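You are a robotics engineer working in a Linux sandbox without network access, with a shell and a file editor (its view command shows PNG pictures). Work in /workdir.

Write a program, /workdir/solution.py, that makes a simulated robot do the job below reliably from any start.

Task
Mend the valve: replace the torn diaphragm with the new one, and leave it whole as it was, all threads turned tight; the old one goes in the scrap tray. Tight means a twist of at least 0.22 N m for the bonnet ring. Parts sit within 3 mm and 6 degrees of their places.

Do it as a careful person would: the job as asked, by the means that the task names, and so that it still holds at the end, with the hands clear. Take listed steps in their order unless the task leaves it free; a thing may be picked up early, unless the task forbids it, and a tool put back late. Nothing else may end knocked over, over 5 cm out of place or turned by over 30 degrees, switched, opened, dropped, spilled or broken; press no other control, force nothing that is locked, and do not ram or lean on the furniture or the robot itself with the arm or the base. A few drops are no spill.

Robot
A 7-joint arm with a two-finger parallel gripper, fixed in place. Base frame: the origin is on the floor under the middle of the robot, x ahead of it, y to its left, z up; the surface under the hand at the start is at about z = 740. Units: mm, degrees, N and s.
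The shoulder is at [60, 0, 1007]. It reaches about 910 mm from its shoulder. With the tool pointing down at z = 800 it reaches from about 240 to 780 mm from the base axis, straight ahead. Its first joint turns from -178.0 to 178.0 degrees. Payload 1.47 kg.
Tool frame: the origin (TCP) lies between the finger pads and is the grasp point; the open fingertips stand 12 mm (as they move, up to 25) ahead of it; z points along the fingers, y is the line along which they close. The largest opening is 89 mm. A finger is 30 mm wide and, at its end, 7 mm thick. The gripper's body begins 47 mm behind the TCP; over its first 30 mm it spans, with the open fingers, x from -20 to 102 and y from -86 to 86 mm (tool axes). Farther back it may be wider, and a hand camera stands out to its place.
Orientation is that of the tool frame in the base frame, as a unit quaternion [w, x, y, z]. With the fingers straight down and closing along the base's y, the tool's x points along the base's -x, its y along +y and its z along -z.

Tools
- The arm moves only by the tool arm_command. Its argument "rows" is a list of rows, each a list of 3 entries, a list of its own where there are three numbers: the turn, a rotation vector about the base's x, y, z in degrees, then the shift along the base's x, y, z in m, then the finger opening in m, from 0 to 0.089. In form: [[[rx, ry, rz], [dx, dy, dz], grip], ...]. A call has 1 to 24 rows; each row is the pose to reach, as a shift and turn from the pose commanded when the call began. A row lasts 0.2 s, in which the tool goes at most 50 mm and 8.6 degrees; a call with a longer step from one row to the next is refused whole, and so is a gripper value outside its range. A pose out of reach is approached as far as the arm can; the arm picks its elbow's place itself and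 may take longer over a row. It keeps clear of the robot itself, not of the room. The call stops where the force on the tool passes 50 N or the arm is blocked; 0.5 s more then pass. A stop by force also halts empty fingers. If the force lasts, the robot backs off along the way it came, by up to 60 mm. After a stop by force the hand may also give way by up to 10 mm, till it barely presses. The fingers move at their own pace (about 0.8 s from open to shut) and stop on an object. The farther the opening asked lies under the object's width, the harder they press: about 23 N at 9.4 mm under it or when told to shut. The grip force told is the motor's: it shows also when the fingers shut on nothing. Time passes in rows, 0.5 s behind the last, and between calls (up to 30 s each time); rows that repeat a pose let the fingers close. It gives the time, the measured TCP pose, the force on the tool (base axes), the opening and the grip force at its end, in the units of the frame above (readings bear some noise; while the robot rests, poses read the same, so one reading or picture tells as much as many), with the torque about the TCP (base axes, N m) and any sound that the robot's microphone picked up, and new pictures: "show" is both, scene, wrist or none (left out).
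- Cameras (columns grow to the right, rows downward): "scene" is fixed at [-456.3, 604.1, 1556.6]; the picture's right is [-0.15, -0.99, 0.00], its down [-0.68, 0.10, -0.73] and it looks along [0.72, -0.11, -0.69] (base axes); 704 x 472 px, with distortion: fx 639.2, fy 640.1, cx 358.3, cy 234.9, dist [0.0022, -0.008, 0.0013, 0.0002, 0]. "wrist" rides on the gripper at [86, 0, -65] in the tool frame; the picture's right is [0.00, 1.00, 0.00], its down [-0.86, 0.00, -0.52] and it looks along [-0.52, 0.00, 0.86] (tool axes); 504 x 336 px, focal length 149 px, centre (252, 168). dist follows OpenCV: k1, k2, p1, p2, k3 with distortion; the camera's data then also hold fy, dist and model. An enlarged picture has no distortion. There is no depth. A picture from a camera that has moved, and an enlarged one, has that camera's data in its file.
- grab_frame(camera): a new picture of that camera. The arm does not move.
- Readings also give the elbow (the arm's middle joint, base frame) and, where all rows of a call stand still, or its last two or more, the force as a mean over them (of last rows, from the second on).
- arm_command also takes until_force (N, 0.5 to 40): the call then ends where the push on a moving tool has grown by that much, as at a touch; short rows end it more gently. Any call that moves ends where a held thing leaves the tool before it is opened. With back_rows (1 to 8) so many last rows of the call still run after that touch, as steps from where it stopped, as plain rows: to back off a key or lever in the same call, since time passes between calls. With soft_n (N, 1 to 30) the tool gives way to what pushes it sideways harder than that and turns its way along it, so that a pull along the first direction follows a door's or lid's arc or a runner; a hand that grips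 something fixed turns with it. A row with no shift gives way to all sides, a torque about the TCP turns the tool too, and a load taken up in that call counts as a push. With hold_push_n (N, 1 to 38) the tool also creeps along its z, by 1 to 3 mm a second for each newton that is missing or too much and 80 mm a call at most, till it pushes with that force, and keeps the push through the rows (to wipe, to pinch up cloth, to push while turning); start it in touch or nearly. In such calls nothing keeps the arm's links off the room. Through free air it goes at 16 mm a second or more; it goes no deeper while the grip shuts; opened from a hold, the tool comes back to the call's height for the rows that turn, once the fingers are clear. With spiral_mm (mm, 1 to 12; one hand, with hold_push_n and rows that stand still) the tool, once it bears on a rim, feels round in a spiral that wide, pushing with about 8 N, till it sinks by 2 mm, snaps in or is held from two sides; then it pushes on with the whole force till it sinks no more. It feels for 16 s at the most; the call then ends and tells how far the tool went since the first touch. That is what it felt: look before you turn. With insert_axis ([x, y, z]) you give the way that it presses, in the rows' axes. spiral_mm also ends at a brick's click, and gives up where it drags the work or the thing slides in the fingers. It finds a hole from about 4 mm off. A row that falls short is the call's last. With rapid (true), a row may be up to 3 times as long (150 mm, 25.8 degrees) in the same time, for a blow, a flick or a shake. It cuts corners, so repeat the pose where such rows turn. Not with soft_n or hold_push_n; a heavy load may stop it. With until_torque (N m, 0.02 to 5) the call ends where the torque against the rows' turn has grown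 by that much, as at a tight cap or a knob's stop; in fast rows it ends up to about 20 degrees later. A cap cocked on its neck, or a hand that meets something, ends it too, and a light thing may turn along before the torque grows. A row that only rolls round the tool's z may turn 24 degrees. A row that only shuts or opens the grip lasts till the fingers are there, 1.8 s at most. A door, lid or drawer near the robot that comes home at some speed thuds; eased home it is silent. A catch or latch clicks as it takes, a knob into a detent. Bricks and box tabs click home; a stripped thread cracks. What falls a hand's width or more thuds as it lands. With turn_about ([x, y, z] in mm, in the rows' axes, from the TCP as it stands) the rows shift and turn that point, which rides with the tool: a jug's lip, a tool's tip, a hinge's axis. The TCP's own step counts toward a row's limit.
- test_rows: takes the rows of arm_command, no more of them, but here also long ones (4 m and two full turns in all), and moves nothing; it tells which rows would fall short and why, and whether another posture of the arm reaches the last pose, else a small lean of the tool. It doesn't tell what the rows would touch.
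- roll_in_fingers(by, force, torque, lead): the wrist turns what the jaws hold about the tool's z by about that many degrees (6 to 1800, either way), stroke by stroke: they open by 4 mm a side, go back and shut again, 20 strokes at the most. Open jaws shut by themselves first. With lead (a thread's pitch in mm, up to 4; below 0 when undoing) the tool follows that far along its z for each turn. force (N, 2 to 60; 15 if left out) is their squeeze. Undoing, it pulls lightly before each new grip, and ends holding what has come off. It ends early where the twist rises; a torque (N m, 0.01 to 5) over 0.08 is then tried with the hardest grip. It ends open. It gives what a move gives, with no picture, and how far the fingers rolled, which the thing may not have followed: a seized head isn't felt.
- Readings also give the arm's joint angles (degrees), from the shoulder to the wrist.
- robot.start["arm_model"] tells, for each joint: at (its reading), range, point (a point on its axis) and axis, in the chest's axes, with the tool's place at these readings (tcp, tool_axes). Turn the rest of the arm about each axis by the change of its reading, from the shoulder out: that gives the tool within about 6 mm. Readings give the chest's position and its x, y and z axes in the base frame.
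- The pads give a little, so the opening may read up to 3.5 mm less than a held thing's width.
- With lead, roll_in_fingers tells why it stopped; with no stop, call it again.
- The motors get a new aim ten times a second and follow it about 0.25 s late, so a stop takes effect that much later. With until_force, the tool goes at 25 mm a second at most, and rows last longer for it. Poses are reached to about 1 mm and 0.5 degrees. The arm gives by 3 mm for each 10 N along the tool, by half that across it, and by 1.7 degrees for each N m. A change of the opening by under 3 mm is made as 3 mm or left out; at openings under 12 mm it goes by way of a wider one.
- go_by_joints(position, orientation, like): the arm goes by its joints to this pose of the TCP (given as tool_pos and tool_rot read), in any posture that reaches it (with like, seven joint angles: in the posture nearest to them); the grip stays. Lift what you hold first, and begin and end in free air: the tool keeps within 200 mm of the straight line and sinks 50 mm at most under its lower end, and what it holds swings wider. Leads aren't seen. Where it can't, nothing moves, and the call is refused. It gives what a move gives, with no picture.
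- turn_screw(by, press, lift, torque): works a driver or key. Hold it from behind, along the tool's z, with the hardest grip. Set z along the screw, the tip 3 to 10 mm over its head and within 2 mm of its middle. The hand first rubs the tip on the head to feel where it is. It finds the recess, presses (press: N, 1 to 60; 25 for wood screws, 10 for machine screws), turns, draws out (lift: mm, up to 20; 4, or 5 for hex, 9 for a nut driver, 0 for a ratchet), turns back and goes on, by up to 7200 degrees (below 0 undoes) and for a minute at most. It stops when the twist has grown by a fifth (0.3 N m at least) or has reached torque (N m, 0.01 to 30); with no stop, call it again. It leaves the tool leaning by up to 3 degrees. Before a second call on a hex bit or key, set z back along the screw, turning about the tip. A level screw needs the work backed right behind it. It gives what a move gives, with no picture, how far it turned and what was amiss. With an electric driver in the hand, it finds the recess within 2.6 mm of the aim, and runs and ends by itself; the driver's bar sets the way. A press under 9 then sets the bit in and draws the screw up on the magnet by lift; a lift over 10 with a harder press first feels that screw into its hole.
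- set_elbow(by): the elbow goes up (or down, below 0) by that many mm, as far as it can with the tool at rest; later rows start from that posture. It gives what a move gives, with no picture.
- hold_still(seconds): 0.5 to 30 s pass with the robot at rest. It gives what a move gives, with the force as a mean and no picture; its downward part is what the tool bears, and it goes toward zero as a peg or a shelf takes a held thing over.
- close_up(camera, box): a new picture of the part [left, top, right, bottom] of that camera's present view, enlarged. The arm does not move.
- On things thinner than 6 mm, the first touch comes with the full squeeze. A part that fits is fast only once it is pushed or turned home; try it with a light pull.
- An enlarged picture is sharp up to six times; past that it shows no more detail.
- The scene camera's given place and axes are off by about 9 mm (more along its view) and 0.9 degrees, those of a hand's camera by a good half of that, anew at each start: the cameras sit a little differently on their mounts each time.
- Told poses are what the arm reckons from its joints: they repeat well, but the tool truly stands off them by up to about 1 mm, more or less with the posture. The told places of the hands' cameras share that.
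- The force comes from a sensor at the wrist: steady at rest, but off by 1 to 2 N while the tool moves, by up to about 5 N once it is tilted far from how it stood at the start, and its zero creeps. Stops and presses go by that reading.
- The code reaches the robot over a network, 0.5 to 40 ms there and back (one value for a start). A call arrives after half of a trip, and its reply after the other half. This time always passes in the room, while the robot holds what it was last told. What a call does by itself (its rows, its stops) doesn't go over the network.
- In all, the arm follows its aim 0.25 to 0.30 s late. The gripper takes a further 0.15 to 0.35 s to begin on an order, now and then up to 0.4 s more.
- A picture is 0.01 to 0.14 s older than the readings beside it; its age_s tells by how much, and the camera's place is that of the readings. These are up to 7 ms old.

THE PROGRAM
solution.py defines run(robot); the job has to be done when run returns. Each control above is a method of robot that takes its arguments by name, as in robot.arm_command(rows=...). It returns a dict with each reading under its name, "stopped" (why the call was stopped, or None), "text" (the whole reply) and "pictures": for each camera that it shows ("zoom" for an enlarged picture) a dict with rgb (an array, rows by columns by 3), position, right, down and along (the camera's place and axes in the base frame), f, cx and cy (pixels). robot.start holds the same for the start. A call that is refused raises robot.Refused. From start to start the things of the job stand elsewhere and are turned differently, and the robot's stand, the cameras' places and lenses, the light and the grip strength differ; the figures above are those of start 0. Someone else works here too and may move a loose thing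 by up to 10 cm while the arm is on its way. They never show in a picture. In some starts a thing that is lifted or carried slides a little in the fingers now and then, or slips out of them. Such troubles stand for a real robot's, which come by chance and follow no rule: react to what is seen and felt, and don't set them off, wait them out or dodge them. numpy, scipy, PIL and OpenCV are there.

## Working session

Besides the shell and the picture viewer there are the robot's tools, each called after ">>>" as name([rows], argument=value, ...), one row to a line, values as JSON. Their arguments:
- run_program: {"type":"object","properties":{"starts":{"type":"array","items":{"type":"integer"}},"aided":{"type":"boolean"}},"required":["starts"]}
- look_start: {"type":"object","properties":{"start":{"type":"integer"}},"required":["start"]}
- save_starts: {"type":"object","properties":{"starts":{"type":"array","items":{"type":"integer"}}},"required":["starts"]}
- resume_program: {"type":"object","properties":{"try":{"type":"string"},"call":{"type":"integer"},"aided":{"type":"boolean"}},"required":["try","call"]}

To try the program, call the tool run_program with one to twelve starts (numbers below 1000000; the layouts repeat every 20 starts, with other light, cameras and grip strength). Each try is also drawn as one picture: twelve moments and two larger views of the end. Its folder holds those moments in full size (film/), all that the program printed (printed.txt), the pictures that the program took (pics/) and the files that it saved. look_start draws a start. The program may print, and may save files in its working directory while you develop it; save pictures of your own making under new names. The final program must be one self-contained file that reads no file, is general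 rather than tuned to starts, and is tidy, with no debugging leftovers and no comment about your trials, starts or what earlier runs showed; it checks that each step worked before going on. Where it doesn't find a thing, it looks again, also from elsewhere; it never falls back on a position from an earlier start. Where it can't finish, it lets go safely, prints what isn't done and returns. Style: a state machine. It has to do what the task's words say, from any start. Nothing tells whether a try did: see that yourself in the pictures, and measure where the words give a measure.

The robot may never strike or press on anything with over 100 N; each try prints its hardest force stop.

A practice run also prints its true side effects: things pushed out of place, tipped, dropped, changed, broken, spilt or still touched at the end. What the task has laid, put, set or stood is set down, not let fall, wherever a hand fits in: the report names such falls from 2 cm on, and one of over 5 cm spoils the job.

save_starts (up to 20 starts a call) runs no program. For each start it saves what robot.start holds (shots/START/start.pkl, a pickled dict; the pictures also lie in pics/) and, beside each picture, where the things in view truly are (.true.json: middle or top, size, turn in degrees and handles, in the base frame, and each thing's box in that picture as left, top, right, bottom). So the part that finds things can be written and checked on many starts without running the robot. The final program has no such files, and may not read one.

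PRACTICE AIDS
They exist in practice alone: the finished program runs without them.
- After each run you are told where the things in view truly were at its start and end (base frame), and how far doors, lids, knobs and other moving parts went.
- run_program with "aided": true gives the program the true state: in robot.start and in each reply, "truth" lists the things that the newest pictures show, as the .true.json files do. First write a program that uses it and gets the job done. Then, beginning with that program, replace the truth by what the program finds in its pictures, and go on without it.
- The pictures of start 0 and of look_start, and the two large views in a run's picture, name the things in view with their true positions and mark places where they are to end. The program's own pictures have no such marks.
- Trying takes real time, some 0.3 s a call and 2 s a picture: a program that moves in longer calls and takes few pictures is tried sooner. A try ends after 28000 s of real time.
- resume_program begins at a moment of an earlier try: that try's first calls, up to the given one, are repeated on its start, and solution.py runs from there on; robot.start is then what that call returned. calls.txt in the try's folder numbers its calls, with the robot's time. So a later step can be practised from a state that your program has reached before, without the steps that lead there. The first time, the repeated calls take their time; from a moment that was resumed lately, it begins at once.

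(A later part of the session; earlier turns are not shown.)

```bash
cd /workdir; cat src/a_vision.py
```

```text
import itertools
from collections import namedtuple

import cv2
import numpy as np
from scipy.spatial.transform import Rotation

UP = np.array([0.0, 0.0, 1.0])
TABLE = 740.0
RIM = TABLE + 72.0          # the mouth of the valve's body

Pose = namedtuple("Pose", "at axes")     # origin, and a matrix with the axes as columns


def first(item):
    return item[0]


def unit(v):
    return v / np.maximum(np.linalg.norm(v, axis=-1, keepdims=True), 1e-9)


def turn(vector):
    """The matrix of a rotation vector in degrees."""
    return Rotation.from_rotvec(np.asarray(vector, float), degrees=True).as_matrix()


def heading(degrees):
    return turn(UP * degrees)[:, 0]


def bearing(v):
    return np.degrees(np.arctan2(v[1], v[0]))


def wrap(degrees):
    return (degrees + 180.0) % 360.0 - 180.0


def level(point, z):
    return np.array([point[0], point[1], z], float)


def apart(a, b):
    return float(np.hypot(a[0] - b[0], a[1] - b[1]))


def upright(point, z):
    return Pose(level(point, z), np.eye(3))


def tilt(pose):
    return float(np.degrees(np.arccos(np.clip(pose.axes[2, 2], -1, 1))))


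def grid(*axes):
    return np.array(list(itertools.product(*axes)), float)


def span(half, step):
    return np.arange(-np.floor(half / step), np.floor(half / step) + 1) * step


def fingertip(opening):
    """How far the fingertips stand ahead of the TCP."""
    return float(np.interp(opening, [0, 18, 36, 58, 75, 89], [24.6, 25.5, 24.7, 21.5, 17.4, 12.4]))


# ---------------------------------------------------------------- shapes

def circle(radius, z):
    a = np.linspace(0, 2 * np.pi, int(24 + 2 * radius), endpoint=False)
    return (np.c_[radius * np.cos(a), radius * np.sin(a), np.full(len(a), z)],
            np.c_[-np.sin(a), np.cos(a), np.zeros(len(a))])


def line(start, end, step):
    start, end = np.array(start, float), np.array(end, float)
    count = max(2, int(np.linalg.norm(end - start) / step))
    return np.linspace(start, end, count + 2)[1:-1], np.tile(unit(end - start), (count, 1))


def joined(curves):
    return tuple(np.vstack(c) for c in zip(*curves))


class Turned:
    """A round part: its outline in (radius, height), and the corners and walls that show as edges."""
    phases = (0,)

    def __init__(self, outline, corners, walls=()):
        self.outline = np.array(outline, float)
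        self.circles = joined([circle(*outline[i]) for i in corners])
        self.walls = [(outline[i][0], outline[i][1], outline[i + 1][1]) for i in walls]
        solid = np.zeros((1000, 400), np.uint8)
        cv2.fillPoly(solid, [np.round((self.outline + [0, 30]) * 10).astype(np.int32)], 1)
        self.solid = cv2.erode(solid, np.ones((5, 5), np.uint8), borderType=cv2.BORDER_REFLECT)

    def edges(self, eye):
        curves = [self.circles]
        for radius, low, high in self.walls:
            far = np.hypot(eye[0], eye[1])
            if far > 1.2 * radius:
                for side in (1, -1):
                    foot = radius * heading(bearing(eye) + side * np.degrees(np.arccos(radius / far)))
                    curves.append(line(foot + low * UP, foot + high * UP, 2.0))
        return joined(curves)

    def hides(self, points, eye):
        steps = np.r_[0.6, 1.2, np.arange(2.0, 70.0)]
        rays = points[:, None] + unit(eye - points)[:, None] * steps[:, None]
        r = np.minimum(np.hypot(rays[..., 0], rays[..., 1]) * 10, 399).astype(int)
        z = np.clip((rays[..., 2] + 30) * 10, 0, 999).astype(int)
        return self.solid[z, r].any(1)


class Coil:
    """The spring: five turns of wire between two flat rings."""
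    phases = range(0, 360, 30)

    def __init__(self, radius=8.3, wire=0.7, height=26.0, turns=5):
        a = np.linspace(0, 2 * np.pi * turns, 22 * turns)
        rise = (height - 2 * wire) / a[-1]
        helix = (np.c_[radius * np.cos(a), radius * np.sin(a), wire + rise * a],
                 unit(np.c_[-np.sin(a), np.cos(a), np.full(len(a), rise / radius)]))
        self.centre, self.along = joined([helix, circle(radius, wire), circle(radius, height - wire)])
        self.outline = np.array([(radius + wire, 0), (radius + wire, height)])
        self.wire = wire

    def edges(self, eye):
        side = self.wire * unit(np.cross(self.along, eye - self.centre))
        return joined([(self.centre + side, self.along), (self.centre - side, self.along)])

    def halo(self, eye, gap):
        """Arcs just beyond both ends, where no wire may show: a piece of a coil looks much like the whole."""
        arcs = []
        for (radius, z), way in zip(self.outline, (-1, 1)):
            points, tangents = circle(radius + gap, z + gap * way)
            sight = eye - points
            outer = way * sight[:, 2] * (sight * points)[:, :2].sum(1) < 0
            arcs.append((points[outer], tangents[outer]))
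        return joined(arcs)

    def hides(self, points, eye):
        return np.zeros(len(points), bool)


BODY = Turned([(0, -29), (24.6, -29), (24.6, -1.2), (23.6, 0), (19.9, 0), (18.7, -1.3), (18.7, -8), (0, -8)],
              corners=(2, 3, 4, 5))
DISC = Turned([(0, 0), (18, 0.35), (18.1, 2.2), (17.7, 2.85), (13.5, 2.8), (12, 3.4), (10.5, 2.8), (6.63, 2.85),
               (6.63, 16.3), (5.1, 18), (0, 18)], corners=(1, 2, 3, 5, 7, 8, 9), walls=(7,))
HOOP = Turned([(14.2, 0), (17.1, 0), (18.1, 1.2), (18.1, 14.25), (17.1, 15.3), (13.95, 15)],
              corners=(0, 2, 3, 4, 5), walls=(2,))
CAP = Turned([(0, 0), (24.5, 0), (24.5, 3.3), (21.65, 4), (21.65, 23), (19.8, 25.6), (10.9, 26), (10.9, 39),
              (9.9, 40), (0, 40)], corners=(1, 2, 3, 4, 5, 7, 8), walls=(3,))
NUT = Turned([(25, 0), (28.9, 0), (28.9, 19.8), (28, 21.2), (22.4, 21), (22.4, 18), (25, 18)],
             corners=(1, 2, 3, 4), walls=(1,))
COIL = Coil()


# ---------------------------------------------------------------- pictures

def sample(image, pixels):
    """The image's values at these pixels, zero outside of it."""
    flat = pixels.reshape(-1, 2).astype(np.float32)
    padded = np.vstack([flat, np.zeros((-len(flat) % 1000, 2), np.float32)]).reshape(-1, 1000, 2)
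    values = cv2.remap(image, padded, None, cv2.INTER_LINEAR).reshape(padded.shape[0] * 1000, -1)
    return values[:len(flat)].reshape(*pixels.shape[:-1], -1)


class View:
    """A picture with its camera, the hand that may hide part of it, and the field of its edges."""

    def __init__(self, picture, hand=None, opening=0.0, mount_error=np.zeros(6)):
        self.rgb, self.f = picture["rgb"], picture["f"]
        self.centre = np.array([picture["cx"], picture["cy"]]) - 0.5
        self.size = np.array(self.rgb.shape[1::-1])
        axes = np.array([picture["right"], picture["down"], picture["along"]])
        self.told = Pose(np.array(picture["position"], float), Rotation.from_matrix(axes.T).as_matrix())
        self.hand, self.opening = hand, opening
        self.correct(mount_error)
        smooth = cv2.GaussianBlur(np.sqrt(self.rgb.astype(np.float32) + 4), (0, 0), 0.9)
        gx, gy = cv2.Sobel(smooth, -1, 1, 0) / 8, cv2.Sobel(smooth, -1, 0, 1) / 8
        xx, yy, xy = (gx * gx).sum(2), (gy * gy).sum(2), (gx * gy).sum(2)
        grain = np.float32(12 * np.median(xx + yy) + 1e-3)
        self.strength = np.dstack([xx - yy, 2 * xy]) / grain
        self.field = np.dstack([xx - yy, 2 * xy]) / (xx + yy + grain)[..., None]

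    def correct(self, mount_error):
        self.eye = self.told.at + self.told.axes @ mount_error[:3]
        self.axes = self.told.axes @ turn(mount_error[3:])

    def project(self, points):
        local = (points - self.eye) @ self.axes
        return local[..., :2] / np.maximum(local[..., 2:], 1e-3) * self.f + self.centre

    def lift(self, pixels, z):
        """Where the rays through these pixels come to height z."""
        flat = (np.asarray(pixels, float) - self.centre) / self.f
        rays = np.concatenate([flat, np.ones_like(flat[..., :1])], -1) @ self.axes.T
        return self.eye + rays * ((z - self.eye[2]) / np.minimum(rays[..., 2:], -1e-3))

    def scale(self, point):
        """Pixels to the millimetre at this point."""
        return self.f / max((point - self.eye) @ self.axes[:, 2], 1.0)

    def shows(self, points):
        """Which points lie in the picture and aren't behind the hand."""
        pixels = self.project(points)
        seen = (pixels > 3).all(-1) & (pixels < self.size - 4).all(-1)
        if self.hand is not None:
            start = (points - self.hand.at) @ self.hand.axes
            way = (self.eye - points) @ self.hand.axes
            pad, tip = self.opening / 2 + 0.2, fingertip(self.opening)
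            boxes = (((-16, pad, -60), (16, pad + 8.5, tip + 0.7)), ((-16, pad, -60), (16, pad + 18, tip - 16)),
                     ((-25, -1, -100), (25, 80, -40)))
            for (low, high), side in itertools.product(boxes, (1, -1)):
                mirror = np.array([1, side, 1])
                a, b = ((np.array(c) - start * mirror) / (way * mirror + 1e-9) for c in (low, high))
                seen &= np.minimum(np.maximum(a, b).min(-1), 1) <= np.maximum(np.minimum(a, b).max(-1), 0)
        return seen

    def trace(self, points, tangents):
        """The pixels of points on edges, and the edges' normals there."""
        pixels = self.project(points)
        along = unit(self.project(points + 0.1 * tangents) - pixels)
        return pixels, along[..., ::-1] * [-1, 1]

    def agreement(self, pixels, normals, field=None):
        """How well the picture has edges with these normals at these pixels, from -1 to 1."""
        values = sample(self.field if field is None else field, pixels)
        nx, ny = normals[..., 0], normals[..., 1]
        return values[..., 0] * (nx * nx - ny * ny) + values[..., 1] * 2 * nx * ny

    def nearest_edges(self, pixels, normals, reach):
        """How many pixels along each normal the nearest good edge lies, and its weight."""
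        steps = span(reach + 0.5, 0.5)
        along = pixels[:, None] + steps[:, None] * normals[:, None]
        height = np.sqrt(np.maximum(self.agreement(along, normals[:, None], self.strength), 0))
        inner = height[:, 1:-1]
        peaks = (inner >= height[:, :-2]) & (inner > height[:, 2:])
        merit = peaks * inner / (inner + 1.5) * np.exp(-1.5 * (steps[1:-1] / reach) ** 2)
        best = merit.argmax(1) + 1
        a, b, c = (height[np.arange(len(best)), best + k] for k in (-1, 0, 1))
        offset = steps[best] + np.clip(0.25 * (a - c) / np.minimum(a - 2 * b + c, -1e-6), -0.5, 0.5)
        return offset, (merit.max(1) > 0) * b * b / (b * b + 1) / (1 + (3 * offset / reach) ** 2)


# ---------------------------------------------------------------- fitting shapes to pictures

def outline_in(view, shapes, pose, others=(), halo=0.0):
    """The visible edge points and their tangents, for (shape, height) pairs stacked at a pose."""
    placed = [(shape, Pose(pose.at + z * pose.axes[:, 2], pose.axes)) for shape, z in shapes]
    curves = []
    for shape, (at, axes) in placed:
        eye = np.linalg.solve(axes, view.eye - at)
        points, tangents = shape.halo(eye, halo) if halo else shape.edges(eye)
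        curves.append((points @ axes.T + at, tangents @ axes.T))
    points, tangents = joined(curves)
    seen = view.shows(points)
    for shape, (at, axes) in placed + list(others):
        seen &= ~shape.hides(np.linalg.solve(axes, (points - at).T).T, np.linalg.solve(axes, view.eye - at))
    return points[seen], tangents[seen]


def evidence(view, shapes, pose, others, most):
    """Points at which an edge speaks for this pose or against it, with their tangents and weights."""
    points, tangents = outline_in(view, shapes, pose, others)
    thin = max(1, len(points) // most)
    points, tangents = points[::thin], tangents[::thin]
    weights = np.full(len(points), 1 / max(len(points), 60))
    if shapes[0][0] is COIL:
        beyond = outline_in(view, shapes, pose, others, halo=0.4 + 4.0 / view.scale(pose.at))
        points, tangents = joined([(points, tangents), beyond])
        weights = np.r_[weights, np.full(len(beyond[0]), -0.4 / max(len(beyond[0]), 15))]
    return points, tangents, weights


def quality(view, shapes, pose, others=()):
    """The share of the shapes' edges that the picture shows at this pose."""
    points, tangents, weights = evidence(view, shapes, pose, others, 1000)
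    return float(view.agreement(*view.trace(points, tangents)) @ weights) if len(points) else 0.0


def scan(view, shapes, poses, shifts, step, others=(), keep=6):
    """The few distinct shifted poses at which the edges agree best with the picture."""
    blurred = cv2.GaussianBlur(view.field, (0, 0), max(0.55 * step * view.scale(poses[0].at), 0.6))
    found = []
    for pose in poses:
        points, tangents, weights = evidence(view, shapes, pose, others, 110)
        if len(points) < 15:
            continue
        normals = view.trace(points, tangents)[1]
        score = np.concatenate([view.agreement(view.project(points + some[:, None]), normals, blurred) @ weights
                                for some in np.array_split(shifts, len(shifts) // 4000 + 1)])
        for _ in range(keep):
            best = score.argmax()
            found.append((score[best], Pose(pose.at + shifts[best], pose.axes)))
            score[np.linalg.norm(shifts - shifts[best], axis=1) < 2.5 * step] = -1
    return [pose for _, pose in sorted(found, key=first, reverse=True)[:keep]]


def edge_errors(view, points, tangents, reach):
    """For each point: the pixels to its edge, their weight, and their change as the point moves."""
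    pixels, normals = view.trace(points, tangents)
    offset, weight = view.nearest_edges(pixels, normals, max(2.0, reach * view.scale(points.mean(0))))
    local = (points - view.eye) @ view.axes
    slope = np.c_[normals, -(normals * local[:, :2]).sum(1) / local[:, 2]] * view.f / local[:, 2:]
    return offset, weight, slope @ view.axes.T


def refine(view, shapes, pose, freedom, others, frame):
    """Draws a pose onto the edges; freedom gives its leeway along (mm) and about (degrees) the frame's axes."""
    prior, moved = np.diag(4.0 / np.square(freedom)), np.zeros(6)
    for reach in (1.5, 1.0, 0.7, 0.5, 0.4, 0.4):
        points, tangents = outline_in(view, shapes, pose, others)
        if len(points) <= 10:
            break
        offset, weight, slope = edge_errors(view, points, tangents, reach)
        rows = np.hstack([slope @ frame, np.radians(np.cross(points - pose.at, slope)) @ frame])
        step = np.linalg.solve(prior + rows.T @ (rows * weight[:, None]), rows.T @ (weight * offset) - prior @ moved)
        moved += step
        pose = Pose(pose.at + frame @ step[:3], turn(frame @ step[3:]) @ pose.axes)
    return pose


def best_fit(view, shapes, guesses, freedom, others=(), frame=np.eye(3)):
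    """The best of the refined guesses, as (quality, pose)."""
    poses = [refine(view, shapes, guess, freedom, others, frame) for guess in guesses]
    return max(((quality(view, shapes, pose, others), pose) for pose in poses), key=first, default=(0.0, None))


def likelier(expected, other):
    """Of two fits the expected one, unless the other is clearly better."""
    return other if other[0] > expected[0] + 0.08 else expected


def spun(shape, pose):
    """The pose at each turn about its own axis that makes the shape look different."""
    return [Pose(pose.at, pose.axes @ turn(UP * phase)) for phase in shape.phases]


WHOLE_VALVE = ((NUT, -12.0), (CAP, 0.0))


def calibrate(views, valve):
    """The hand camera's mounting error and the valve's axis, from views all round the shut valve."""
    def rows_for(view, points, slope):
        about = np.radians(np.cross(points - view.eye, slope))
        return np.hstack([-slope @ view.told.axes, -about @ view.told.axes, slope[:, :2]])

    seen_at = []
    for view in views:
        view.correct(np.zeros(6))
        pose = upright(valve, RIM)
        frame = np.c_[view.axes[:, :2], unit(pose.at + 15 * UP - view.eye)]
        shifts = grid(span(30, 1.2), span(30, 1.2), span(20, 5.0)) @ frame.T
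        guesses = scan(view, WHOLE_VALVE, [pose], shifts, 1.2)
        seen_at.append(best_fit(view, WHOLE_VALVE, guesses, [5, 5, 5, 0.5, 0.5, 0.01])[1] or pose)
    prior, state = np.diag([0.1, 0.1, 0.05, 10, 10, 10, 0.01, 0.01]), np.zeros(8)
    for reach in (None,) * 5 + (1.2, 0.8, 0.6, 0.5, 0.4, 0.4):
        normal, pull = prior.copy(), -prior @ state
        pose = upright(valve[:2] + state[6:], RIM)
        for view, seen in zip(views, seen_at):
            view.correct(state[:6])
            points, tangents = outline_in(view, WHOLE_VALVE, pose)
            if len(points) < 10:
                continue
            offset, weight, slope = edge_errors(view, points, tangents, reach or 1.0)
            if reach is None:
                pixels, normals = view.trace(points, tangents)
                view.correct(np.zeros(6))
                offset = ((view.project((points - pose.at) @ seen.axes.T + seen.at) - pixels) * normals).sum(1)
                weight = np.full(len(offset), 1 / (1 + np.abs(offset).mean()))
            rows = rows_for(view, points, slope)
            normal += rows.T @ (rows * weight[:, None])
            pull += rows.T @ (weight * offset)
        state += np.linalg.solve(normal, pull)
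    for view in views:
        view.correct(state[:6])
    pose = upright(valve[:2] + state[6:], RIM)
    return state[:6], pose.at, [quality(view, WHOLE_VALVE, pose) for view in views]
```

```bash
cd /workdir; cat src/b_colour.py src/c_arm.py; cat dev/harness.py dev/slip.py; cat dev/st.py; cat dev/ds.py; cat /tmp/t.py; ls; ls tries | tail -20
```

```text
# ---------------------------------------------------------------- finding things by colour

Patch = namedtuple("Patch", "at area points")


def colour_patches(view, colour, z):
    """The patches of a colour, laid onto the level plane at height z (area in square millimetres)."""
    light = cv2.GaussianBlur(view.rgb.astype(np.float32), (0, 0), 0.8)
    red, green, blue = np.moveaxis(np.log(light + 6), 2, 0)
    mask = {"green": (green - red > 0.25) & (green - blue > 0.12),
            "blue": (blue - red > 0.4) & (blue - green > 0.2),
            "red": (red - green > 0.6) & (red - 2 * green + blue > 0.5)}[colour]
    mask = cv2.morphologyEx(mask.astype(np.uint8), cv2.MORPH_CLOSE, np.ones((3, 3), np.uint8))
    count, labels, stats, _ = cv2.connectedComponentsWithStats(mask)
    patches = []
    for label in range(1, count):
        if stats[label, cv2.CC_STAT_AREA] >= 10:
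            points = view.lift(np.argwhere(labels == label)[:, ::-1], z)
            hull = cv2.convexHull(points[:, :2].astype(np.float32))[:, 0]
            patches.append(Patch(level((hull.min(0) + hull.max(0)) / 2, z), cv2.contourArea(hull), hull))
    return patches


def changes(before, after):
    """The places on the table where the later views have edges that the earlier ones lack, strongest first."""
    found = []
    for old, new in zip(before, after):
        rows, columns = np.mgrid[:new.size[1], :new.size[0]]
        pixels = old.project(new.lift(np.dstack([columns, rows]), TABLE))
        known = cv2.dilate(sample(np.linalg.norm(old.field, axis=2), pixels)[..., 0], np.ones((5, 5), np.uint8))
        known[((pixels < 2) | (pixels > old.size - 3)).any(2)] = 1
        fresh = cv2.GaussianBlur(np.maximum(np.linalg.norm(new.field, axis=2) - known - 0.15, 0), (0, 0), 9)
        peaks = (fresh == cv2.dilate(fresh, np.ones((25, 25), np.uint8))) & (fresh > 0.008)
        found += [(fresh[row, column], new.lift([column, row], TABLE + 9)) for row, column in np.argwhere(peaks)]
    return [place for _, place in sorted(found, key=first, reverse=True)]


# ---------------------------------------------------------------- the arm

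SHOULDER = np.array([60.0, 0.0, 1007.0])
WRIST = 247.0               # from the TCP back to the wrist's pivot
WIDE = 89.0
STILL = Pose(np.zeros(3), np.eye(3))


class Trouble(Exception):
    """A step went wrong in a way that a fresh look may mend."""


class Aim(namedtuple("Aim", "at yaw lean")):
    """A pose of the hand: yaw is the bearing of its camera's side, and lean raises that side."""

    @property
    def axes(self):
        return turn(UP * self.yaw) @ turn([0, -self.lean, 0]) @ np.diag([1.0, -1.0, -1.0])

    def raised(self, by):
        return self._replace(at=self.at + by * UP)

    def reach(self):
        return np.linalg.norm(self.at - WRIST * self.axes[:, 2] - SHOULDER)


def wrist_zero(point):
    """The yaw at which the last joint stands in the middle of its range."""
    return bearing(point - SHOULDER)


def in_reach(point):
    """The point, or the nearest one at its height to which the upright hand gets with ease."""
    far = apart(point, SHOULDER)
    return point - heading(wrist_zero(point)) * (far - np.clip(far, 240, 660))


def clearance(aim, opening, obstacles):
    """The least distance from these points to the hand and to the room it sweeps on its way in."""
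    local = (obstacles - aim.at) @ aim.axes
    local[:, 1] = np.abs(local[:, 1])
    pad, tip = opening / 2, fingertip(opening)
    boxes = (((-15, pad), (15, pad + 8), tip), ((-15, pad), (15, pad + 18), tip - 16),
             ((-18, pad), (18, pad + 42), -12), ((-22, -70), (22, 70), -45), ((0, -26), (104, 26), -45),
             ((-45, -45), (45, 45), -90))
    gaps = []
    for low, high, end in boxes:
        outside = np.c_[np.maximum(low - local[:, :2], local[:, :2] - high), local[:, 2] - end]
        gaps.append(np.linalg.norm(np.maximum(outside, 0), axis=1) + np.minimum(outside.max(1), 0))
    return float(np.min(gaps, initial=100.0))


class Arm:
    def __init__(self, robot):
        self.robot = robot
        self.opening = WIDE
        self.mount_error = np.zeros(6)
        self.take(robot.start)
        self.lens = View(robot.start["pictures"]["wrist"], self.hand, self.width)
        self.mount = Pose((self.lens.eye - self.hand.at) @ self.hand.axes, self.hand.axes.T @ self.lens.axes)

    def take(self, reply):
        """Keeps the readings of a reply and returns why the call stopped, if it did."""
        w, x, y, z = reply["tool_rot"]
        self.hand = Pose(np.array(reply["tool_pos"], float), Rotation.from_quat([x, y, z, w]).as_matrix())
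        self.width, self.joints, self.torque = reply["grip_width"], reply["joint angles"], reply["torque"]
        rough = wrist_zero(self.hand.at) - self.joints[6]
        yaw = rough + wrap(bearing(self.hand.axes[:, 1]) + 90 - rough)
        self.aim = Aim(self.hand.at, yaw, np.degrees(np.arctan2(self.hand.axes[2, 0], -self.hand.axes[2, 2])))
        return reply["stopped"]

    def follow(self, way, **guards):
        """Runs through poses, the first of which is the present one."""
        for begin in range(0, len(way) - 1, 24):
            base = way[begin]
            rows = [[Rotation.from_matrix(axes @ base.axes.T).as_rotvec(degrees=True).tolist(),
                     ((at - base.at) / 1000).tolist(), self.opening / 1000] for at, axes in way[begin + 1:begin + 25]]
            stopped = self.take(self.robot.arm_command(rows=rows, **guards))
            if stopped:
                return stopped
        return None

    def move(self, aim, step=40.0, **guards):
        """Goes to a pose through free air; a stop or a shortfall is trouble."""
        start = self.aim
        count = int(max(np.linalg.norm(aim.at - start.at) / step,
                        np.hypot(aim.yaw - start.yaw, aim.lean - start.lean) / 7)) + 1
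        askew = Rotation.from_matrix(self.hand.axes @ start.axes.T).as_rotvec(degrees=True)
        way = []
        for share in np.r_[np.linspace(0, 1, count + 1), 1]:
            between = Aim(*(a + share * (b - a) for a, b in zip(start, aim)))
            way.append(Pose(between.at, turn((1 - share) * askew) @ between.axes))
        stopped = self.follow(way, **guards)
        if stopped or np.linalg.norm(self.hand.at - aim.at) > 6:
            raise Trouble(stopped or "the arm fell short of its aim")

    def shift(self, by, step=40.0, **guards):
        """Shifts the hand as it is turned and returns why it stopped, if it did."""
        count = max(1, int(np.ceil(np.linalg.norm(by) / step)))
        return self.follow([Pose(share * by, np.eye(3)) for share in np.linspace(0, 1, count + 1)], **guards)

    def settle(self, aim, ahead, within):
        """Goes to a pose, then swings from the wrist, whose steps are the finest, to centre a point ahead of it."""
        self.move(aim, step=10)
        sent, errors = np.zeros(3), []
        for count in range(6):
            miss = level(self.hand.at - aim.at + ahead * (self.hand.axes - aim.axes)[:, 2], 0)
            if np.linalg.norm(miss) < within + 0.03 * count:
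                break
            errors.append(miss - sent)
            wanted = -np.mean(errors, axis=0) + min(0.1 * count, 0.25) * heading(137 * count)
            swing = np.cross(self.hand.axes[:, 2], wanted - sent) / (WRIST + ahead)
            self.follow([STILL, Pose(np.cross(swing, WRIST * self.hand.axes[:, 2]), turn(np.degrees(swing)))])
            sent = wanted

    def swivelled(self):
        return abs(self.joints[2]) > 20

    def unswivel(self):
        """Brings the elbow back into the upright plane through the hand, where the wrist rolls freely."""
        x, y, z, w = Rotation.from_matrix(self.hand.axes).as_quat().tolist()
        zero = float(wrist_zero(self.hand.at))
        self.take(self.robot.go_by_joints(position=self.hand.at.tolist(), orientation=[w, x, y, z],
                                          like=[zero, 0, 0, 110, 0, 70, float(zero - self.aim.yaw)]))

    def set_fingers(self, opening):
        self.opening = float(np.clip(opening, 0, WIDE))
        self.follow([STILL] * 4)

    def roll(self, **arguments):
        """Turns what is between the fingers, stroke by stroke, and returns why it stopped."""
        stopped = self.take(self.robot.roll_in_fingers(**arguments))
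        self.opening = min(self.width, WIDE)
        return stopped or ""

    def wait(self, seconds):
        self.take(self.robot.hold_still(seconds=seconds))

    def wring(self, degrees):
        """Turns clockwise and returns the twist against that."""
        self.follow([STILL, Pose(np.zeros(3), turn(-degrees * UP))])
        return self.torque[2]

    def look(self, point, half):
        """An enlarged picture from the hand that shows at least half millimetres round a point."""
        lens = self.lens
        lens.told = Pose(self.hand.at + self.hand.axes @ self.mount.at, self.hand.axes @ self.mount.axes)
        lens.correct(self.mount_error)
        extent = np.clip(half * lens.scale(point) / lens.size[1], 1 / 12, 1 / 2) * lens.size
        middle = np.clip(lens.project(point), extent, lens.size - extent)
        box = np.round(np.r_[middle - extent, middle + extent]).astype(int).tolist()
        picture = self.robot.close_up(camera="wrist", box=box)["pictures"]["zoom"]
        return View(picture, self.hand, self.width, self.mount_error)

    def look_from_room(self):
        return View(self.robot.grab_frame(camera="scene")["pictures"]["scene"])


# ===== DEV HARNESS =====
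import pickle as _pk, builtins as _bi, time as _tm, traceback as _tb
np.set_printoptions(suppress=True)
_TR = open('trace.txt', 'w')
def _log(*a): _bi.print(*a, file=_TR, flush=True)
def print(*a): _bi.print(*a); _log('PRINT', *a)
spy_quiet=[0]
class _Spy:
    def __init__(s, r):
        s._r = r; s.start = r.start; s.Refused = r.Refused; s.n = 0; s.T = {}; s.views = []; s.last = r.start; s.state = ''; s._truth(r.start)
    def _truth(s, o):
        s.now = {}
        for x in o.get('truth', []):
            if 'centre' in x: s.T[x['name']] = x; s.now[x['name']] = x
    def __getattr__(s, name):
        def call(**kw):
            s.n += 1; o = getattr(s._r, name)(**kw); s._truth(o)
            if 'tool_pos' in o: s.last = o
            if name == 'close_up':
                c = {k: v for k, v in o['pictures']['zoom'].items() if k != 'rgb'}
                s.views.append(dict(n=s.n, tag=s.state, cam=c, truth=s.now, at=s.last['tool_pos'], q=s.last['tool_rot'], grip=s.last['grip_width'], fix=s.m.arm.mount_error.copy(), valve=s.m.valve))
                _log(f'  {s.n} look')
            elif 'tool_pos' in o and not spy_quiet[0]:
                a = {k: v for k, v in kw.items() if k != 'rows'}
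                r = kw.get('rows'); d = f"{len(r)}x{np.round(np.array(r[-1][1]) * 1000, 1).tolist()}" if r else ''
                snd = [l for l in o['text'].splitlines() if 'sound' in l or 'heard' in l]
                _log(f"  {s.n} t{o['time']:.0f} {name[:4]} {d} {a or ''} at{o['tool_pos']} F{o['force']} T{o['torque']} g{o['grip_width']}/{o['gripper_force']:.0f} J{np.round(o['joint angles']).astype(int)[[1, 2, 4, 6]].tolist()} {o.get('fingers rolled', '')} {(o['stopped'] or '')[:90]} {snd or ''}")
            return o
        return call
_NAMES = {'bonnet': 'valve bonnet', 'spring': 'valve spring'}
def _wrap(m, spy):
    def tr():
        if not m.steps: return ''
        x = spy.now.get(_NAMES.get(m.part.name, m.part.name)) or spy.T.get(_NAMES.get(m.part.name, m.part.name))
        return f"TRUE {x['centre']} tilt {x['tilt']} yaw {x['yaw']}" if x else ''
    for name in 'find_valve calibrate survey search locate grip unscrew lift park discard check_resting insert check_seated screw_on check_twist next_step recover stand_up check_all check_empty'.split():
        if hasattr(m, name):
            def f(g=getattr(m, name), name=name):
                spy.state = f"{name} {m.part.name if m.steps else ''}"; _log(f"STATE {spy.state} -> {m.goal if m.steps else ''} tries {m.tries} call {spy.n}"); return g()
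            f.__name__ = name; setattr(m, name, f)
    for name in 'see_standing see_in_valve see_grasp see_seat see_lying see_resting'.split():
        if hasattr(m, name):
            def f(*a, g=getattr(m, name), name=name, **k):
                t = _tm.process_time(); r = g(*a, **k)
                if name == 'see_grasp': s = f"{r} grasp {m.grasp.at.round(2)} pitch {m.pitch():.1f} foot {m.held().at.round(1)} q {_Q[0]:.2f}"
                elif name == 'see_seat': s = f"{m.valve.round(2)} q {_Q[0]:.2f}"
                else: s = f"q {r[0]:.2f} at {r[1].at.round(1)} tilt {tilt(r[1]):.1f}" if r[1] else 'none'
                _log(f"   {name} {s} {tr()} cpu {_tm.process_time() - t:.1f}"); return r
            setattr(m, name, f)
_wr = Arm.wring
def _wring(self, d):
    spy_quiet[0] = 1; r = _wr(self, d); spy_quiet[0] = 0; _log(f'   wring {r:.2f} g{self.width}'); return r
Arm.wring = _wring
_Q = [0]; _bf = best_fit
def best_fit(*a, **k):
    r = _bf(*a, **k); _Q[0] = r[0]; return r
_cal = calibrate
def calibrate(*a):
    r = _cal(*a); _log('   CAL', r[0].round(2), r[1].round(2), np.round(r[2], 2), 'lastq', round(_Q[0], 2)); return r
def run(robot):
    spy = _Spy(robot); m = Mender(spy); spy.m = m; _wrap(m, spy)
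    if '_hook' in globals(): _hook(m, spy)
    try: m.run()
    except Exception: print(_tb.format_exc()[-900:])
    finally:
        _pk.dump(spy.views, open('views.pkl', 'wb'))
        _log('END', spy.n, 'calls', spy.last['time'], 's; frame', None if m.frame is None else bearing(m.frame[:, 0]))
def _hook(m, spy):
    rng = np.random.default_rng(int(abs(spy.start['tool_pos'][0] * 100 + spy.start['tool_pos'][1] * 7)))
    left = [3]; arm = m.arm; orig = arm.move; done = set()
    def move(aim, step=40.0, **g):
        key = (m.part.name, m.goal)
        if left[0] and not g and m.holding() and apart(aim.at, arm.aim.at) > 40 and key not in done:
            done.add(key)
            if rng.random() < 0.35:
                left[0] -= 1; s = rng.uniform(0, 1); a = arm.aim
                orig(Aim(*(p + s * (q - p) for p, q in zip(a, aim))), step)
                shut = arm.opening
                _log('SABOTAGE', key, 'from valve', ((arm.aim.at - m.valve) @ m.frame).round())
                arm.set_fingers(arm.width + 10); arm.set_fingers(shut)
                raise Trouble('SIM slip ' + m.part.name)
        return orig(aim, step, **g)
    arm.move = move
import sys,re,glob
# summary of traces
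for f in sorted(glob.glob(f'/workdir/runs/{sys.argv[1]}*/trace.txt'),key=lambda f:int(re.search(r'start(\d+)',f)[1])):
    T=open(f).read().splitlines(); out=[]; ins={}; cur=None; j3=0; q={}; rolls=[]
    for l in T:
        if l.startswith('STATE'):
            cur=l[6:].split(' -> ')[0]
            if cur.split()[0] in('search','recover','stand_up'): out.append(cur+'@'+l.split()[-1])
        m=re.search(r'J\[(-?\d+), (-?\d+)',l)
        if m: j3=max(j3,abs(int(m[2])))
        if "'until_force': 1.5" in l and cur.startswith('insert'): ins[cur[7:]]=ins.get(cur[7:],0)+1
        if 'see_grasp False' in l and cur.startswith('insert'): out.append('regrip '+cur[7:])
        if ' roll ' in l: rolls.append(re.search(r'\] (-?[\d.]+) ',l[l.index('J['):])[1].split('.')[0])
        if ' go_b ' in l: out.append('J')
        m=re.search(r'(see_\w+) .*q (-?[\d.]+)',l)
        if m and m[1]!='see_seat' and not cur.startswith('search'): q[m[1][4:9]]=min(q.get(m[1][4:9],1),float(m[2]))
    print(f.split('/')[3],T[-1][4:].split(';')[0],'ins',''.join(str(v) for v in ins.values()),'j3',j3,'roll',','.join(rolls),q,out)
from u import *
def load_all(pat='0*',part='spring'):
    out=[]
    for f in sorted(glob.glob(f'/workdir/runs/{pat}/views.pkl')):
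        d=os.path.dirname(f); V=pickle.load(open(f,'rb')); P=sorted(glob.glob(d+'/pics/*_zoom.png'))
        if len(P)!=len(V): print('skip',d,len(P),len(V)); continue
        for v,p in zip(V,P):
            if part in v['tag'] and 'fix' in v: out.append(dict(v,png=p,run=os.path.basename(d)))
    return out
def mkv(l):
    q=l['q']; h=Pose(np.array(l['at']),Rotation.from_quat([q[1],q[2],q[3],q[0]]).as_matrix())
    return View(dict(l['cam'],rgb=np.array(Image.open(l['png']).convert('RGB'))),h,l['grip'],l['fix'])
import sys; sys.path.insert(0,'/workdir/dev')
from ds import *
N={'bonnet':'valve bonnet','spring':'valve spring'}
def setup(run,n,name,frame):
    L=load_all(run,''); l=[x for x in L if x['n']==n][0]; T={}
    for x in L:
        if x['n']<=n: T.update(x['truth'])
    m=Mender(R(100)); m.valve=l['valve']; m.frame=turn(UP*frame); m.yaw=min(frame+150,wrist_zero(m.valve)+150)
    part=[p for p in m.parts if p.name==name][0]; m.steps=[(part,'valve')]
    for p in m.parts:
        t=T.get(N.get(p.name,p.name))
        if t and p is not part: p.pose=upright(t['centre'],t['foot_top_z'][0]); p.in_valve=apart(t['centre'],m.valve)<8
    return m,part,mkv(l),np.array(T[N.get(name,name)]['centre'])
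for a in (('031_start112',189,'spring',45),('031_start100',274,'support ring',45),('031_start119',307,'torn diaphragm',45),('031_start114',58,'bonnet ring',0)):
    m,part,v,c=setup(*a); t=time.time()
    q,part.pose=m.see_in_valve(v) if a[3]==0 else m.see_resting(v,c,20); part.in_valve=a[3]==0
    print(a,'q %.2f'%q,part.middle(),c,'tilt %.0f'%tilt(part.pose),'%.1fs'%(time.time()-t))
    for k in range(4):
        t=time.time(); m.plan_grip(); g=m.plan; m.tried.append(g.aim)
        print('   ',g.aim.at-part.middle(),'yaw %.0f lean %.0f'%g.aim[1:],g[1:],'gap %.1f'%clearance(g.aim,g.opening,m.obstacles()),'%.1fs'%(time.time()-t))
__pycache__
dev
lib0.py
mm.py
mont.py
pics
runs
shots
solution.py
src
start0ls: cannot access 'tries': No such file or directory
```

```bash
cd /workdir; grep -nE "^STATE|SABOT|PRINT|see_" runs/032_start128/trace.txt | awk 'NR>0' | sed -n '/SABOT.*ring/,$p' | grep -n "" | tail -75 | cut -c1-200 | head -60
```

```text
33:610:STATE check_resting bonnet ring -> valve tries 4 call 426
34:612:   see_resting q 0.83 at [414.3 200.6 768.7] tilt 89.4 TRUE [423.0, 194.0, 769.0] tilt 90 yaw -122.0 cpu 1.2
35:613:STATE locate bonnet ring -> valve tries 5 call 427
36:616:   see_resting q 0.81 at [414.3 200.2 768.7] tilt 89.3 TRUE [423.0, 194.0, 769.0] tilt 90 yaw -122.0 cpu 3.2
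37:619:   see_resting q 0.81 at [414.2 200.6 768.6] tilt 89.5 TRUE [423.0, 194.0, 769.0] tilt 90 yaw -122.0 cpu 1.0
38:620:STATE grip bonnet ring -> valve tries 5 call 431
39:625:STATE lift bonnet ring -> valve tries 5 call 435
40:627:STATE park bonnet ring -> valve tries 5 call 436
41:630:   see_grasp False grasp [12.12 -0.2   7.96] pitch 0.0 foot [415.6 202.  816.7] q 0.70 TRUE [424.0, 196.0, 817.0] tilt 90 yaw -121.0 cpu 0.7
42:636:STATE check_resting bonnet ring -> valve tries 5 call 443
43:638:   see_resting q 0.81 at [417.4 204.8 769. ] tilt 89.3 TRUE [426.0, 199.0, 769.0] tilt 90 yaw -121.0 cpu 0.9
44:639:STATE locate bonnet ring -> valve tries 6 call 444
45:642:   see_resting q 0.82 at [417.7 204.7 768.7] tilt 89.3 TRUE [426.0, 199.0, 769.0] tilt 90 yaw -121.0 cpu 3.1
46:645:   see_resting q 0.79 at [417.5 205.  768.8] tilt 89.4 TRUE [426.0, 199.0, 769.0] tilt 90 yaw -121.0 cpu 1.2
47:646:STATE grip bonnet ring -> valve tries 6 call 448
48:652:STATE lift bonnet ring -> valve tries 6 call 453
49:654:STATE park bonnet ring -> valve tries 6 call 454
50:657:   see_grasp False grasp [11.66  0.17  7.82] pitch 0.0 foot [415.7 202.8 816.6] q 0.70 TRUE [424.0, 197.0, 817.0] tilt 90 yaw -121.0 cpu 0.7
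51:663:STATE check_resting bonnet ring -> valve tries 6 call 461
52:665:   see_resting q 0.77 at [424.  216.1 768.7] tilt 89.9 TRUE [432.0, 210.0, 769.0] tilt 90 yaw -121.0 cpu 1.1
53:666:STATE locate bonnet ring -> valve tries 7 call 462
54:670:   see_resting q 0.71 at [423.9 216.1 768.7] tilt 89.6 TRUE [432.0, 210.0, 769.0] tilt 90 yaw -121.0 cpu 5.9
55:673:   see_resting q 0.81 at [423.8 216.  768.6] tilt 89.8 TRUE [432.0, 210.0, 769.0] tilt 90 yaw -121.0 cpu 1.2
56:674:STATE grip bonnet ring -> valve tries 7 call 467
57:679:STATE lift bonnet ring -> valve tries 7 call 471
58:681:STATE park bonnet ring -> valve tries 7 call 472
59:686:   see_grasp False grasp [11.05 -0.11  7.38] pitch -5.0 foot [415.2 202.6 817.2] q 0.73 TRUE [424.0, 197.0, 817.0] tilt 90 yaw -121.0 cpu 0.7
60:692:STATE check_resting bonnet ring -> valve tries 7 call 481
61:694:   see_resting q 0.80 at [418.7 207.3 768.5] tilt 89.7 TRUE [427.0, 201.0, 769.0] tilt 90 yaw -121.0 cpu 1.1
62:695:STATE locate bonnet ring -> valve tries 8 call 482
63:698:   see_resting q 0.79 at [418.7 206.9 768.7] tilt 89.7 TRUE [427.0, 201.0, 769.0] tilt 90 yaw -121.0 cpu 3.3
64:701:   see_resting q 0.79 at [418.7 207.2 768.6] tilt 89.8 TRUE [427.0, 201.0, 769.0] tilt 90 yaw -121.0 cpu 1.3
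65:702:STATE grip bonnet ring -> valve tries 8 call 486
66:707:STATE lift bonnet ring -> valve tries 8 call 490
67:709:STATE park bonnet ring -> valve tries 8 call 491
68:712:   see_grasp False grasp [12.03 -0.2   8.28] pitch 0.0 foot [416.  202.  817.7] q 0.70 TRUE [425.0, 196.0, 818.0] tilt 90 yaw -121.0 cpu 0.6
69:718:STATE check_resting bonnet ring -> valve tries 8 call 498
70:720:   see_resting q 0.80 at [418.5 206.7 768.7] tilt 89.7 TRUE [427.0, 201.0, 769.0] tilt 90 yaw -121.0 cpu 1.1
71:721:STATE locate bonnet ring -> valve tries 9 call 499
72:724:   see_resting q 0.78 at [418.6 207.  768.8] tilt 89.5 TRUE [427.0, 201.0, 769.0] tilt 90 yaw -121.0 cpu 3.3
73:727:   see_resting q 0.78 at [418.4 207.  768.7] tilt 89.9 TRUE [427.0, 201.0, 769.0] tilt 90 yaw -121.0 cpu 1.2
74:728:STATE grip bonnet ring -> valve tries 9 call 503
75:733:STATE lift bonnet ring -> valve tries 9 call 507
76:735:STATE park bonnet ring -> valve tries 9 call 508
77:738:   see_grasp False grasp [12.36 -0.07  7.77] pitch 0.0 foot [415.4 202.4 816.4] q 0.74 TRUE [424.0, 197.0, 816.0] tilt 90 yaw -121.0 cpu 0.7
78:744:STATE check_resting bonnet ring -> valve tries 9 call 515
79:746:   see_resting q 0.82 at [414.7 201.3 768.8] tilt 89.6 TRUE [423.0, 195.0, 769.0] tilt 90 yaw -120.0 cpu 1.0
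80:747:STATE locate bonnet ring -> valve tries 10 call 516
81:750:   see_resting q 0.80 at [414.7 200.8 768.6] tilt 89.7 TRUE [423.0, 195.0, 769.0] tilt 90 yaw -120.0 cpu 3.1
82:753:   see_resting q 0.80 at [414.8 200.8 768.8] tilt 89.8 TRUE [423.0, 195.0, 769.0] tilt 90 yaw -120.0 cpu 1.1
83:754:STATE grip bonnet ring -> valve tries 10 call 520
84:759:STATE lift bonnet ring -> valve tries 10 call 524
85:761:STATE park bonnet ring -> valve tries 10 call 525
86:764:   see_grasp False grasp [12.51 -0.3   7.98] pitch 0.0 foot [414.8 202.2 817.1] q 0.69 TRUE [423.0, 197.0, 817.0] tilt 90 yaw -121.0 cpu 0.7
87:770:STATE check_resting bonnet ring -> valve tries 10 call 532
88:772:   see_resting q 0.78 at [415.4 203.6 768.9] tilt 89.5 TRUE [424.0, 198.0, 769.0] tilt 90 yaw -121.0 cpu 1.1
89:773:STATE locate bonnet ring -> valve tries 11 call 533
90:776:   see_resting q 0.80 at [415.8 203.6 768.7] tilt 89.7 TRUE [424.0, 198.0, 769.0] tilt 90 yaw -121.0 cpu 3.1
91:779:   see_resting q 0.78 at [415.6 203.7 768.8] tilt 89.7 TRUE [424.0, 198.0, 769.0] tilt 90 yaw -121.0 cpu 1.2
92:780:STATE grip bonnet ring -> valve tries 11 call 537
```

```bash
cd /workdir; grep -nE "^STATE|SABOT|PRINT|see_" runs/032_start128/trace.txt | sed -n '/SABOT.*torn/,/next_step/p' | cut -c1-200 | head -40
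```

```text
176:SABOTAGE ('torn diaphragm', 'tray') from valve [ -8. -92.  65.]
179:PRINT discard: SIM slip torn diaphragm
180:STATE recover torn diaphragm -> tray tries 1 call 125
184:STATE search torn diaphragm -> tray tries 1 call 128
192:   see_resting q 0.81 at [409.4 -43.5 755.5] tilt 131.3 TRUE [405.0, -38.0, 750.0] tilt 130 yaw -2.0 cpu 4.3
193:STATE locate torn diaphragm -> tray tries 2 call 135
197:   see_resting q 0.71 at [409.5 -43.6 755.5] tilt 128.5 TRUE [405.0, -38.0, 750.0] tilt 130 yaw -2.0 cpu 7.1
200:   see_resting q 0.58 at [409.5 -43.6 755.3] tilt 130.3 TRUE [405.0, -38.0, 750.0] tilt 130 yaw -2.0 cpu 1.1
201:STATE grip torn diaphragm -> tray tries 2 call 140
206:PRINT grip: the fingers met something beside the torn diaphragm
207:STATE recover torn diaphragm -> tray tries 3 call 144
211:STATE locate torn diaphragm -> tray tries 3 call 147
215:   see_resting q 0.84 at [405.7 -42.2 755.4] tilt 130.0 TRUE [403.0, -36.0, 750.0] tilt 129 yaw 0.0 cpu 7.4
220:   see_resting q 0.74 at [406.4 -41.9 755.3] tilt 129.2 TRUE [403.0, -36.0, 750.0] tilt 129 yaw 0.0 cpu 1.2
221:STATE grip torn diaphragm -> tray tries 3 call 154
228:STATE lift torn diaphragm -> tray tries 3 call 160
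230:STATE discard torn diaphragm -> tray tries 3 call 161
237:   see_grasp False grasp [-0.77  1.11 26.64] pitch 10.0 foot [492.3 -85.2 797.7] q 0.34 TRUE [481.0, -82.0, 802.0] tilt 132 yaw 118.0 cpu 0.4
240:PRINT discard: the torn diaphragm met no surface
241:STATE recover torn diaphragm -> tray tries 4 call 169
243:STATE lift torn diaphragm -> tray tries 4 call 170
245:STATE discard torn diaphragm -> tray tries 4 call 171
250:   see_grasp False grasp [-0.36  1.39 25.6 ] pitch 10.0 foot [481.6 -79.8 808.2] q 0.41 TRUE [471.0, -77.0, 811.0] tilt 132 yaw 118.0 cpu 0.4
253:PRINT discard: the torn diaphragm met no surface
254:STATE recover torn diaphragm -> tray tries 5 call 177
256:STATE lift torn diaphragm -> tray tries 5 call 178
258:STATE discard torn diaphragm -> tray tries 5 call 179
263:   see_grasp False grasp [-0.17  1.05 25.69] pitch 10.0 foot [480.9 -79.7 807.3] q 0.50 TRUE [470.0, -77.0, 811.0] tilt 132 yaw 118.0 cpu 0.4
266:PRINT discard: the torn diaphragm met no surface
267:STATE recover torn diaphragm -> tray tries 6 call 185
269:STATE lift torn diaphragm -> tray tries 6 call 186
271:STATE discard torn diaphragm -> tray tries 6 call 187
276:   see_grasp False grasp [ 0.09  1.5  25.23] pitch 10.0 foot [482.3 -79.  807.4] q 0.39 TRUE [472.0, -77.0, 810.0] tilt 131 yaw 118.0 cpu 0.4
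279:PRINT discard: the torn diaphragm met no surface
280:STATE recover torn diaphragm -> tray tries 7 call 193
282:STATE lift torn diaphragm -> tray tries 7 call 194
284:STATE discard torn diaphragm -> tray tries 7 call 195
289:   see_grasp False grasp [-1.99  1.58 27.87] pitch 10.0 foot [484.3 -81.  805.3] q 0.39 TRUE [472.0, -77.0, 811.0] tilt 131 yaw 118.0 cpu 0.5
292:PRINT discard: the torn diaphragm met no surface
293:STATE recover torn diaphragm -> tray tries 8 call 201
```

```bash
cd /workdir; sed -n '228,242p' runs/032_start128/trace.txt | cut -c1-230; echo; sed -n '613,636p' runs/032_start128/trace.txt | cut -c1-200; tail -2 runs/032_start128/trace.txt | cut -c1-200; grep CAL runs/032_start128/trace.txt
```

```text
STATE lift torn diaphragm -> tray tries 3 call 160
  161 t333 arm_ 3x[0.0, 0.0, 30.0] {'until_force': 35} at[390.6, -41.3, 799.2] F[0.9, 0.1, -0.5] T[0.0, 0.12, 0.01] g20.3/28 J[-10, -2, 16, -46]   
STATE discard torn diaphragm -> tray tries 3 call 161
  162 t334 arm_ 4x[0.0, 0.0, 64.8]  at[390.6, -41.1, 864.3] F[0.6, 0.1, -0.1] T[0.0, 0.08, -0.01] g20.3/28 J[-18, 4, 2, -32]   
  163 t338 arm_ 19x[89.3, -35.6, -0.3]  at[480.0, -77.0, 863.7] F[0.6, 0.0, -0.4] T[0.02, 0.1, 0.0] g20.3/28 J[1, -8, 0, -159]   
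  164 look
  165 t339 arm_ 2x[11.4, -9.1, 0.3]  at[491.0, -85.8, 863.7] F[0.2, 0.0, -0.4] T[0.04, 0.03, 0.01] g20.3/28 J[3, -8, 0, -159]   
  166 t340 arm_ 3x[0.4, -0.3, -39.6]  at[491.1, -85.8, 824.3] F[0.4, 0.1, -0.5] T[0.0, 0.06, 0.01] g20.3/28 J[8, -8, 2, -160]   
  167 look
   see_grasp False grasp [-0.77  1.11 26.64] pitch 10.0 foot [492.3 -85.2 797.7] q 0.34 TRUE [481.0, -82.0, 802.0] tilt 132 yaw 118.0 cpu 0.4
  168 t343 arm_ 8x[-10.5, 5.3, -32.1] {'until_force': 3} at[480.6, -81.3, 792.6] F[0.5, -0.4, -0.2] T[0.08, 0.07, 0.01] g20.3/28 J[10, -8, 3, -160]   
  169 t346 arm_ 14x[0.0, 0.0, -14.0] {'until_force': 2} at[481.4, -81.0, 778.3] F[0.3, -0.2, -0.1] T[0.06, 0.06, 0.0] g20.3/28 J[12, -7, 3, -160]   
PRINT discard: the torn diaphragm met no surface
STATE recover torn diaphragm -> tray tries 4 call 169
  170 t348 hold  {'seconds': 1.0} at[481.3, -81.0, 778.4] F[0.3, -0.2, -0.1] T[0.04, 0.05, 0.01] g20.3/28 J[12, -7, 3, -160]   

STATE locate bonnet ring -> valve tries 5 call 427
  428 t750 arm_ 3x[-1.5, -2.8, 45.4]  at[424.8, 193.9, 888.4] F[0.1, -0.2, -0.1] T[0.05, 0.01, 0.0] g75.3/0 J[-5, 5, 0, -120]   
  429 look
   see_resting q 0.81 at [414.3 200.2 768.7] tilt 89.3 TRUE [423.0, 194.0, 769.0] tilt 90 yaw -122.0 cpu 3.2
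  430 t754 arm_ 3x[-0.3, -0.1, -45.6]  at[423.9, 193.9, 842.4] F[0.2, -0.3, -0.3] T[0.07, 0.03, 0.02] g75.3/0 J[0, 5, 0, -120]   
  431 look
   see_resting q 0.81 at [414.2 200.6 768.6] tilt 89.5 TRUE [423.0, 194.0, 769.0] tilt 90 yaw -122.0 cpu 1.0
STATE grip bonnet ring -> valve tries 5 call 431
  432 t759 arm_ 8x[0.5, 0.3, -63.1] {'until_force': 4} at[424.5, 194.4, 779.3] F[-0.2, -0.2, -0.1] T[0.05, -0.02, 0.01] g75.3/0 J[10, 5, -2, -118]   
  433 t760 arm_ 2x[-0.1, -0.2, -0.0]  at[424.5, 194.3, 779.4] F[-0.1, -0.3, -0.1] T[0.07, -0.01, 0.01] g75.3/0 J[10, 5, -1, -120]   
  434 t760 arm_ 1x[0.0, 0.0, -3.1] {'until_force': 4} at[424.7, 194.2, 776.2] F[0.3, -0.3, -0.2] T[0.06, 0.05, 0.0] g75.3/0 J[10, 5, -1, -120]   
  435 t762 arm_ 3x[0.0, 0.0, 0.0]  at[424.8, 194.2, 776.4] F[0.2, -0.1, -0.1] T[0.04, 0.02, 0.0] g57.7/28 J[10, 5, -1, -120]   
STATE lift bonnet ring -> valve tries 5 call 435
  436 t764 arm_ 3x[0.0, 0.0, 30.0] {'until_force': 38} at[423.9, 193.8, 806.4] F[0.2, -0.6, -0.5] T[0.1, 0.03, 0.01] g57.7/28 J[6, 6, 0, -120]   
STATE park bonnet ring -> valve tries 5 call 436
  437 t765 arm_ 2x[1.9, 2.2, 18.2]  at[426.1, 195.9, 824.7] F[0.0, -0.4, -0.4] T[0.07, 0.01, 0.01] g57.7/28 J[3, 6, -1, -120]   
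  438 look
   see_grasp False grasp [12.12 -0.2   7.96] pitch 0.0 foot [415.6 202.  816.7] q 0.70 TRUE [424.0, 196.0, 817.0] tilt 90 yaw -121.0 cpu 0.7
  439 t768 arm_ 10x[-0.3, 0.3, -41.8] {'until_force': 3} at[426.1, 197.1, 782.6] F[-0.1, -0.3, -0.7] T[0.05, 0.0, 0.01] g57.7/28 J[10, 6, -2, -119]   
  440 t770 arm_ 14x[0.0, 0.0, -14.0] {'until_force': 2} at[426.5, 196.6, 776.4] F[-0.4, -0.5, 0.2] T[0.08, -0.03, 0.01] g57.7/28 J[11, 6, -2, -119]  stopped in row 9: the force on the tool changed by 
  441 t772 arm_ 3x[0.0, 0.0, 0.0]  at[426.5, 196.6, 776.4] F[-0.2, -0.4, -0.1] T[0.07, -0.02, 0.01] g75.7/0 J[11, 6, -2, -119]   
  442 t773 arm_ 4x[0.0, 0.0, 66.3]  at[425.4, 196.2, 843.0] F[0.1, -0.5, 0.0] T[0.09, 0.02, 0.01] g75.7/0 J[1, 7, 0, -121]   
  443 t774 hold  {'seconds': 0.5} at[425.6, 196.2, 842.6] F[0.0, -0.4, -0.1] T[0.07, 0.01, 0.01] g75.7/0 J[1, 6, 0, -121]   
STATE check_resting bonnet ring -> valve tries 5 call 443
PRINT Stopped: the bonnet ring can't be brought to the valve. Not done: bonnet ring to the valve.
END 571 calls 975.8 s; frame -0.989505510826838
   CAL [ 1.31 -3.92  9.8   0.22  0.14  0.06] [510.4  200.25 812.  ] [0.65 0.72] lastq 0.73
   CAL [ 1.83 -4.37  9.85  0.14 -0.04  0.64] [510.24 200.56 812.  ] [0.64 0.71 0.69 0.67 0.68 0.64] lastq 0.64
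```

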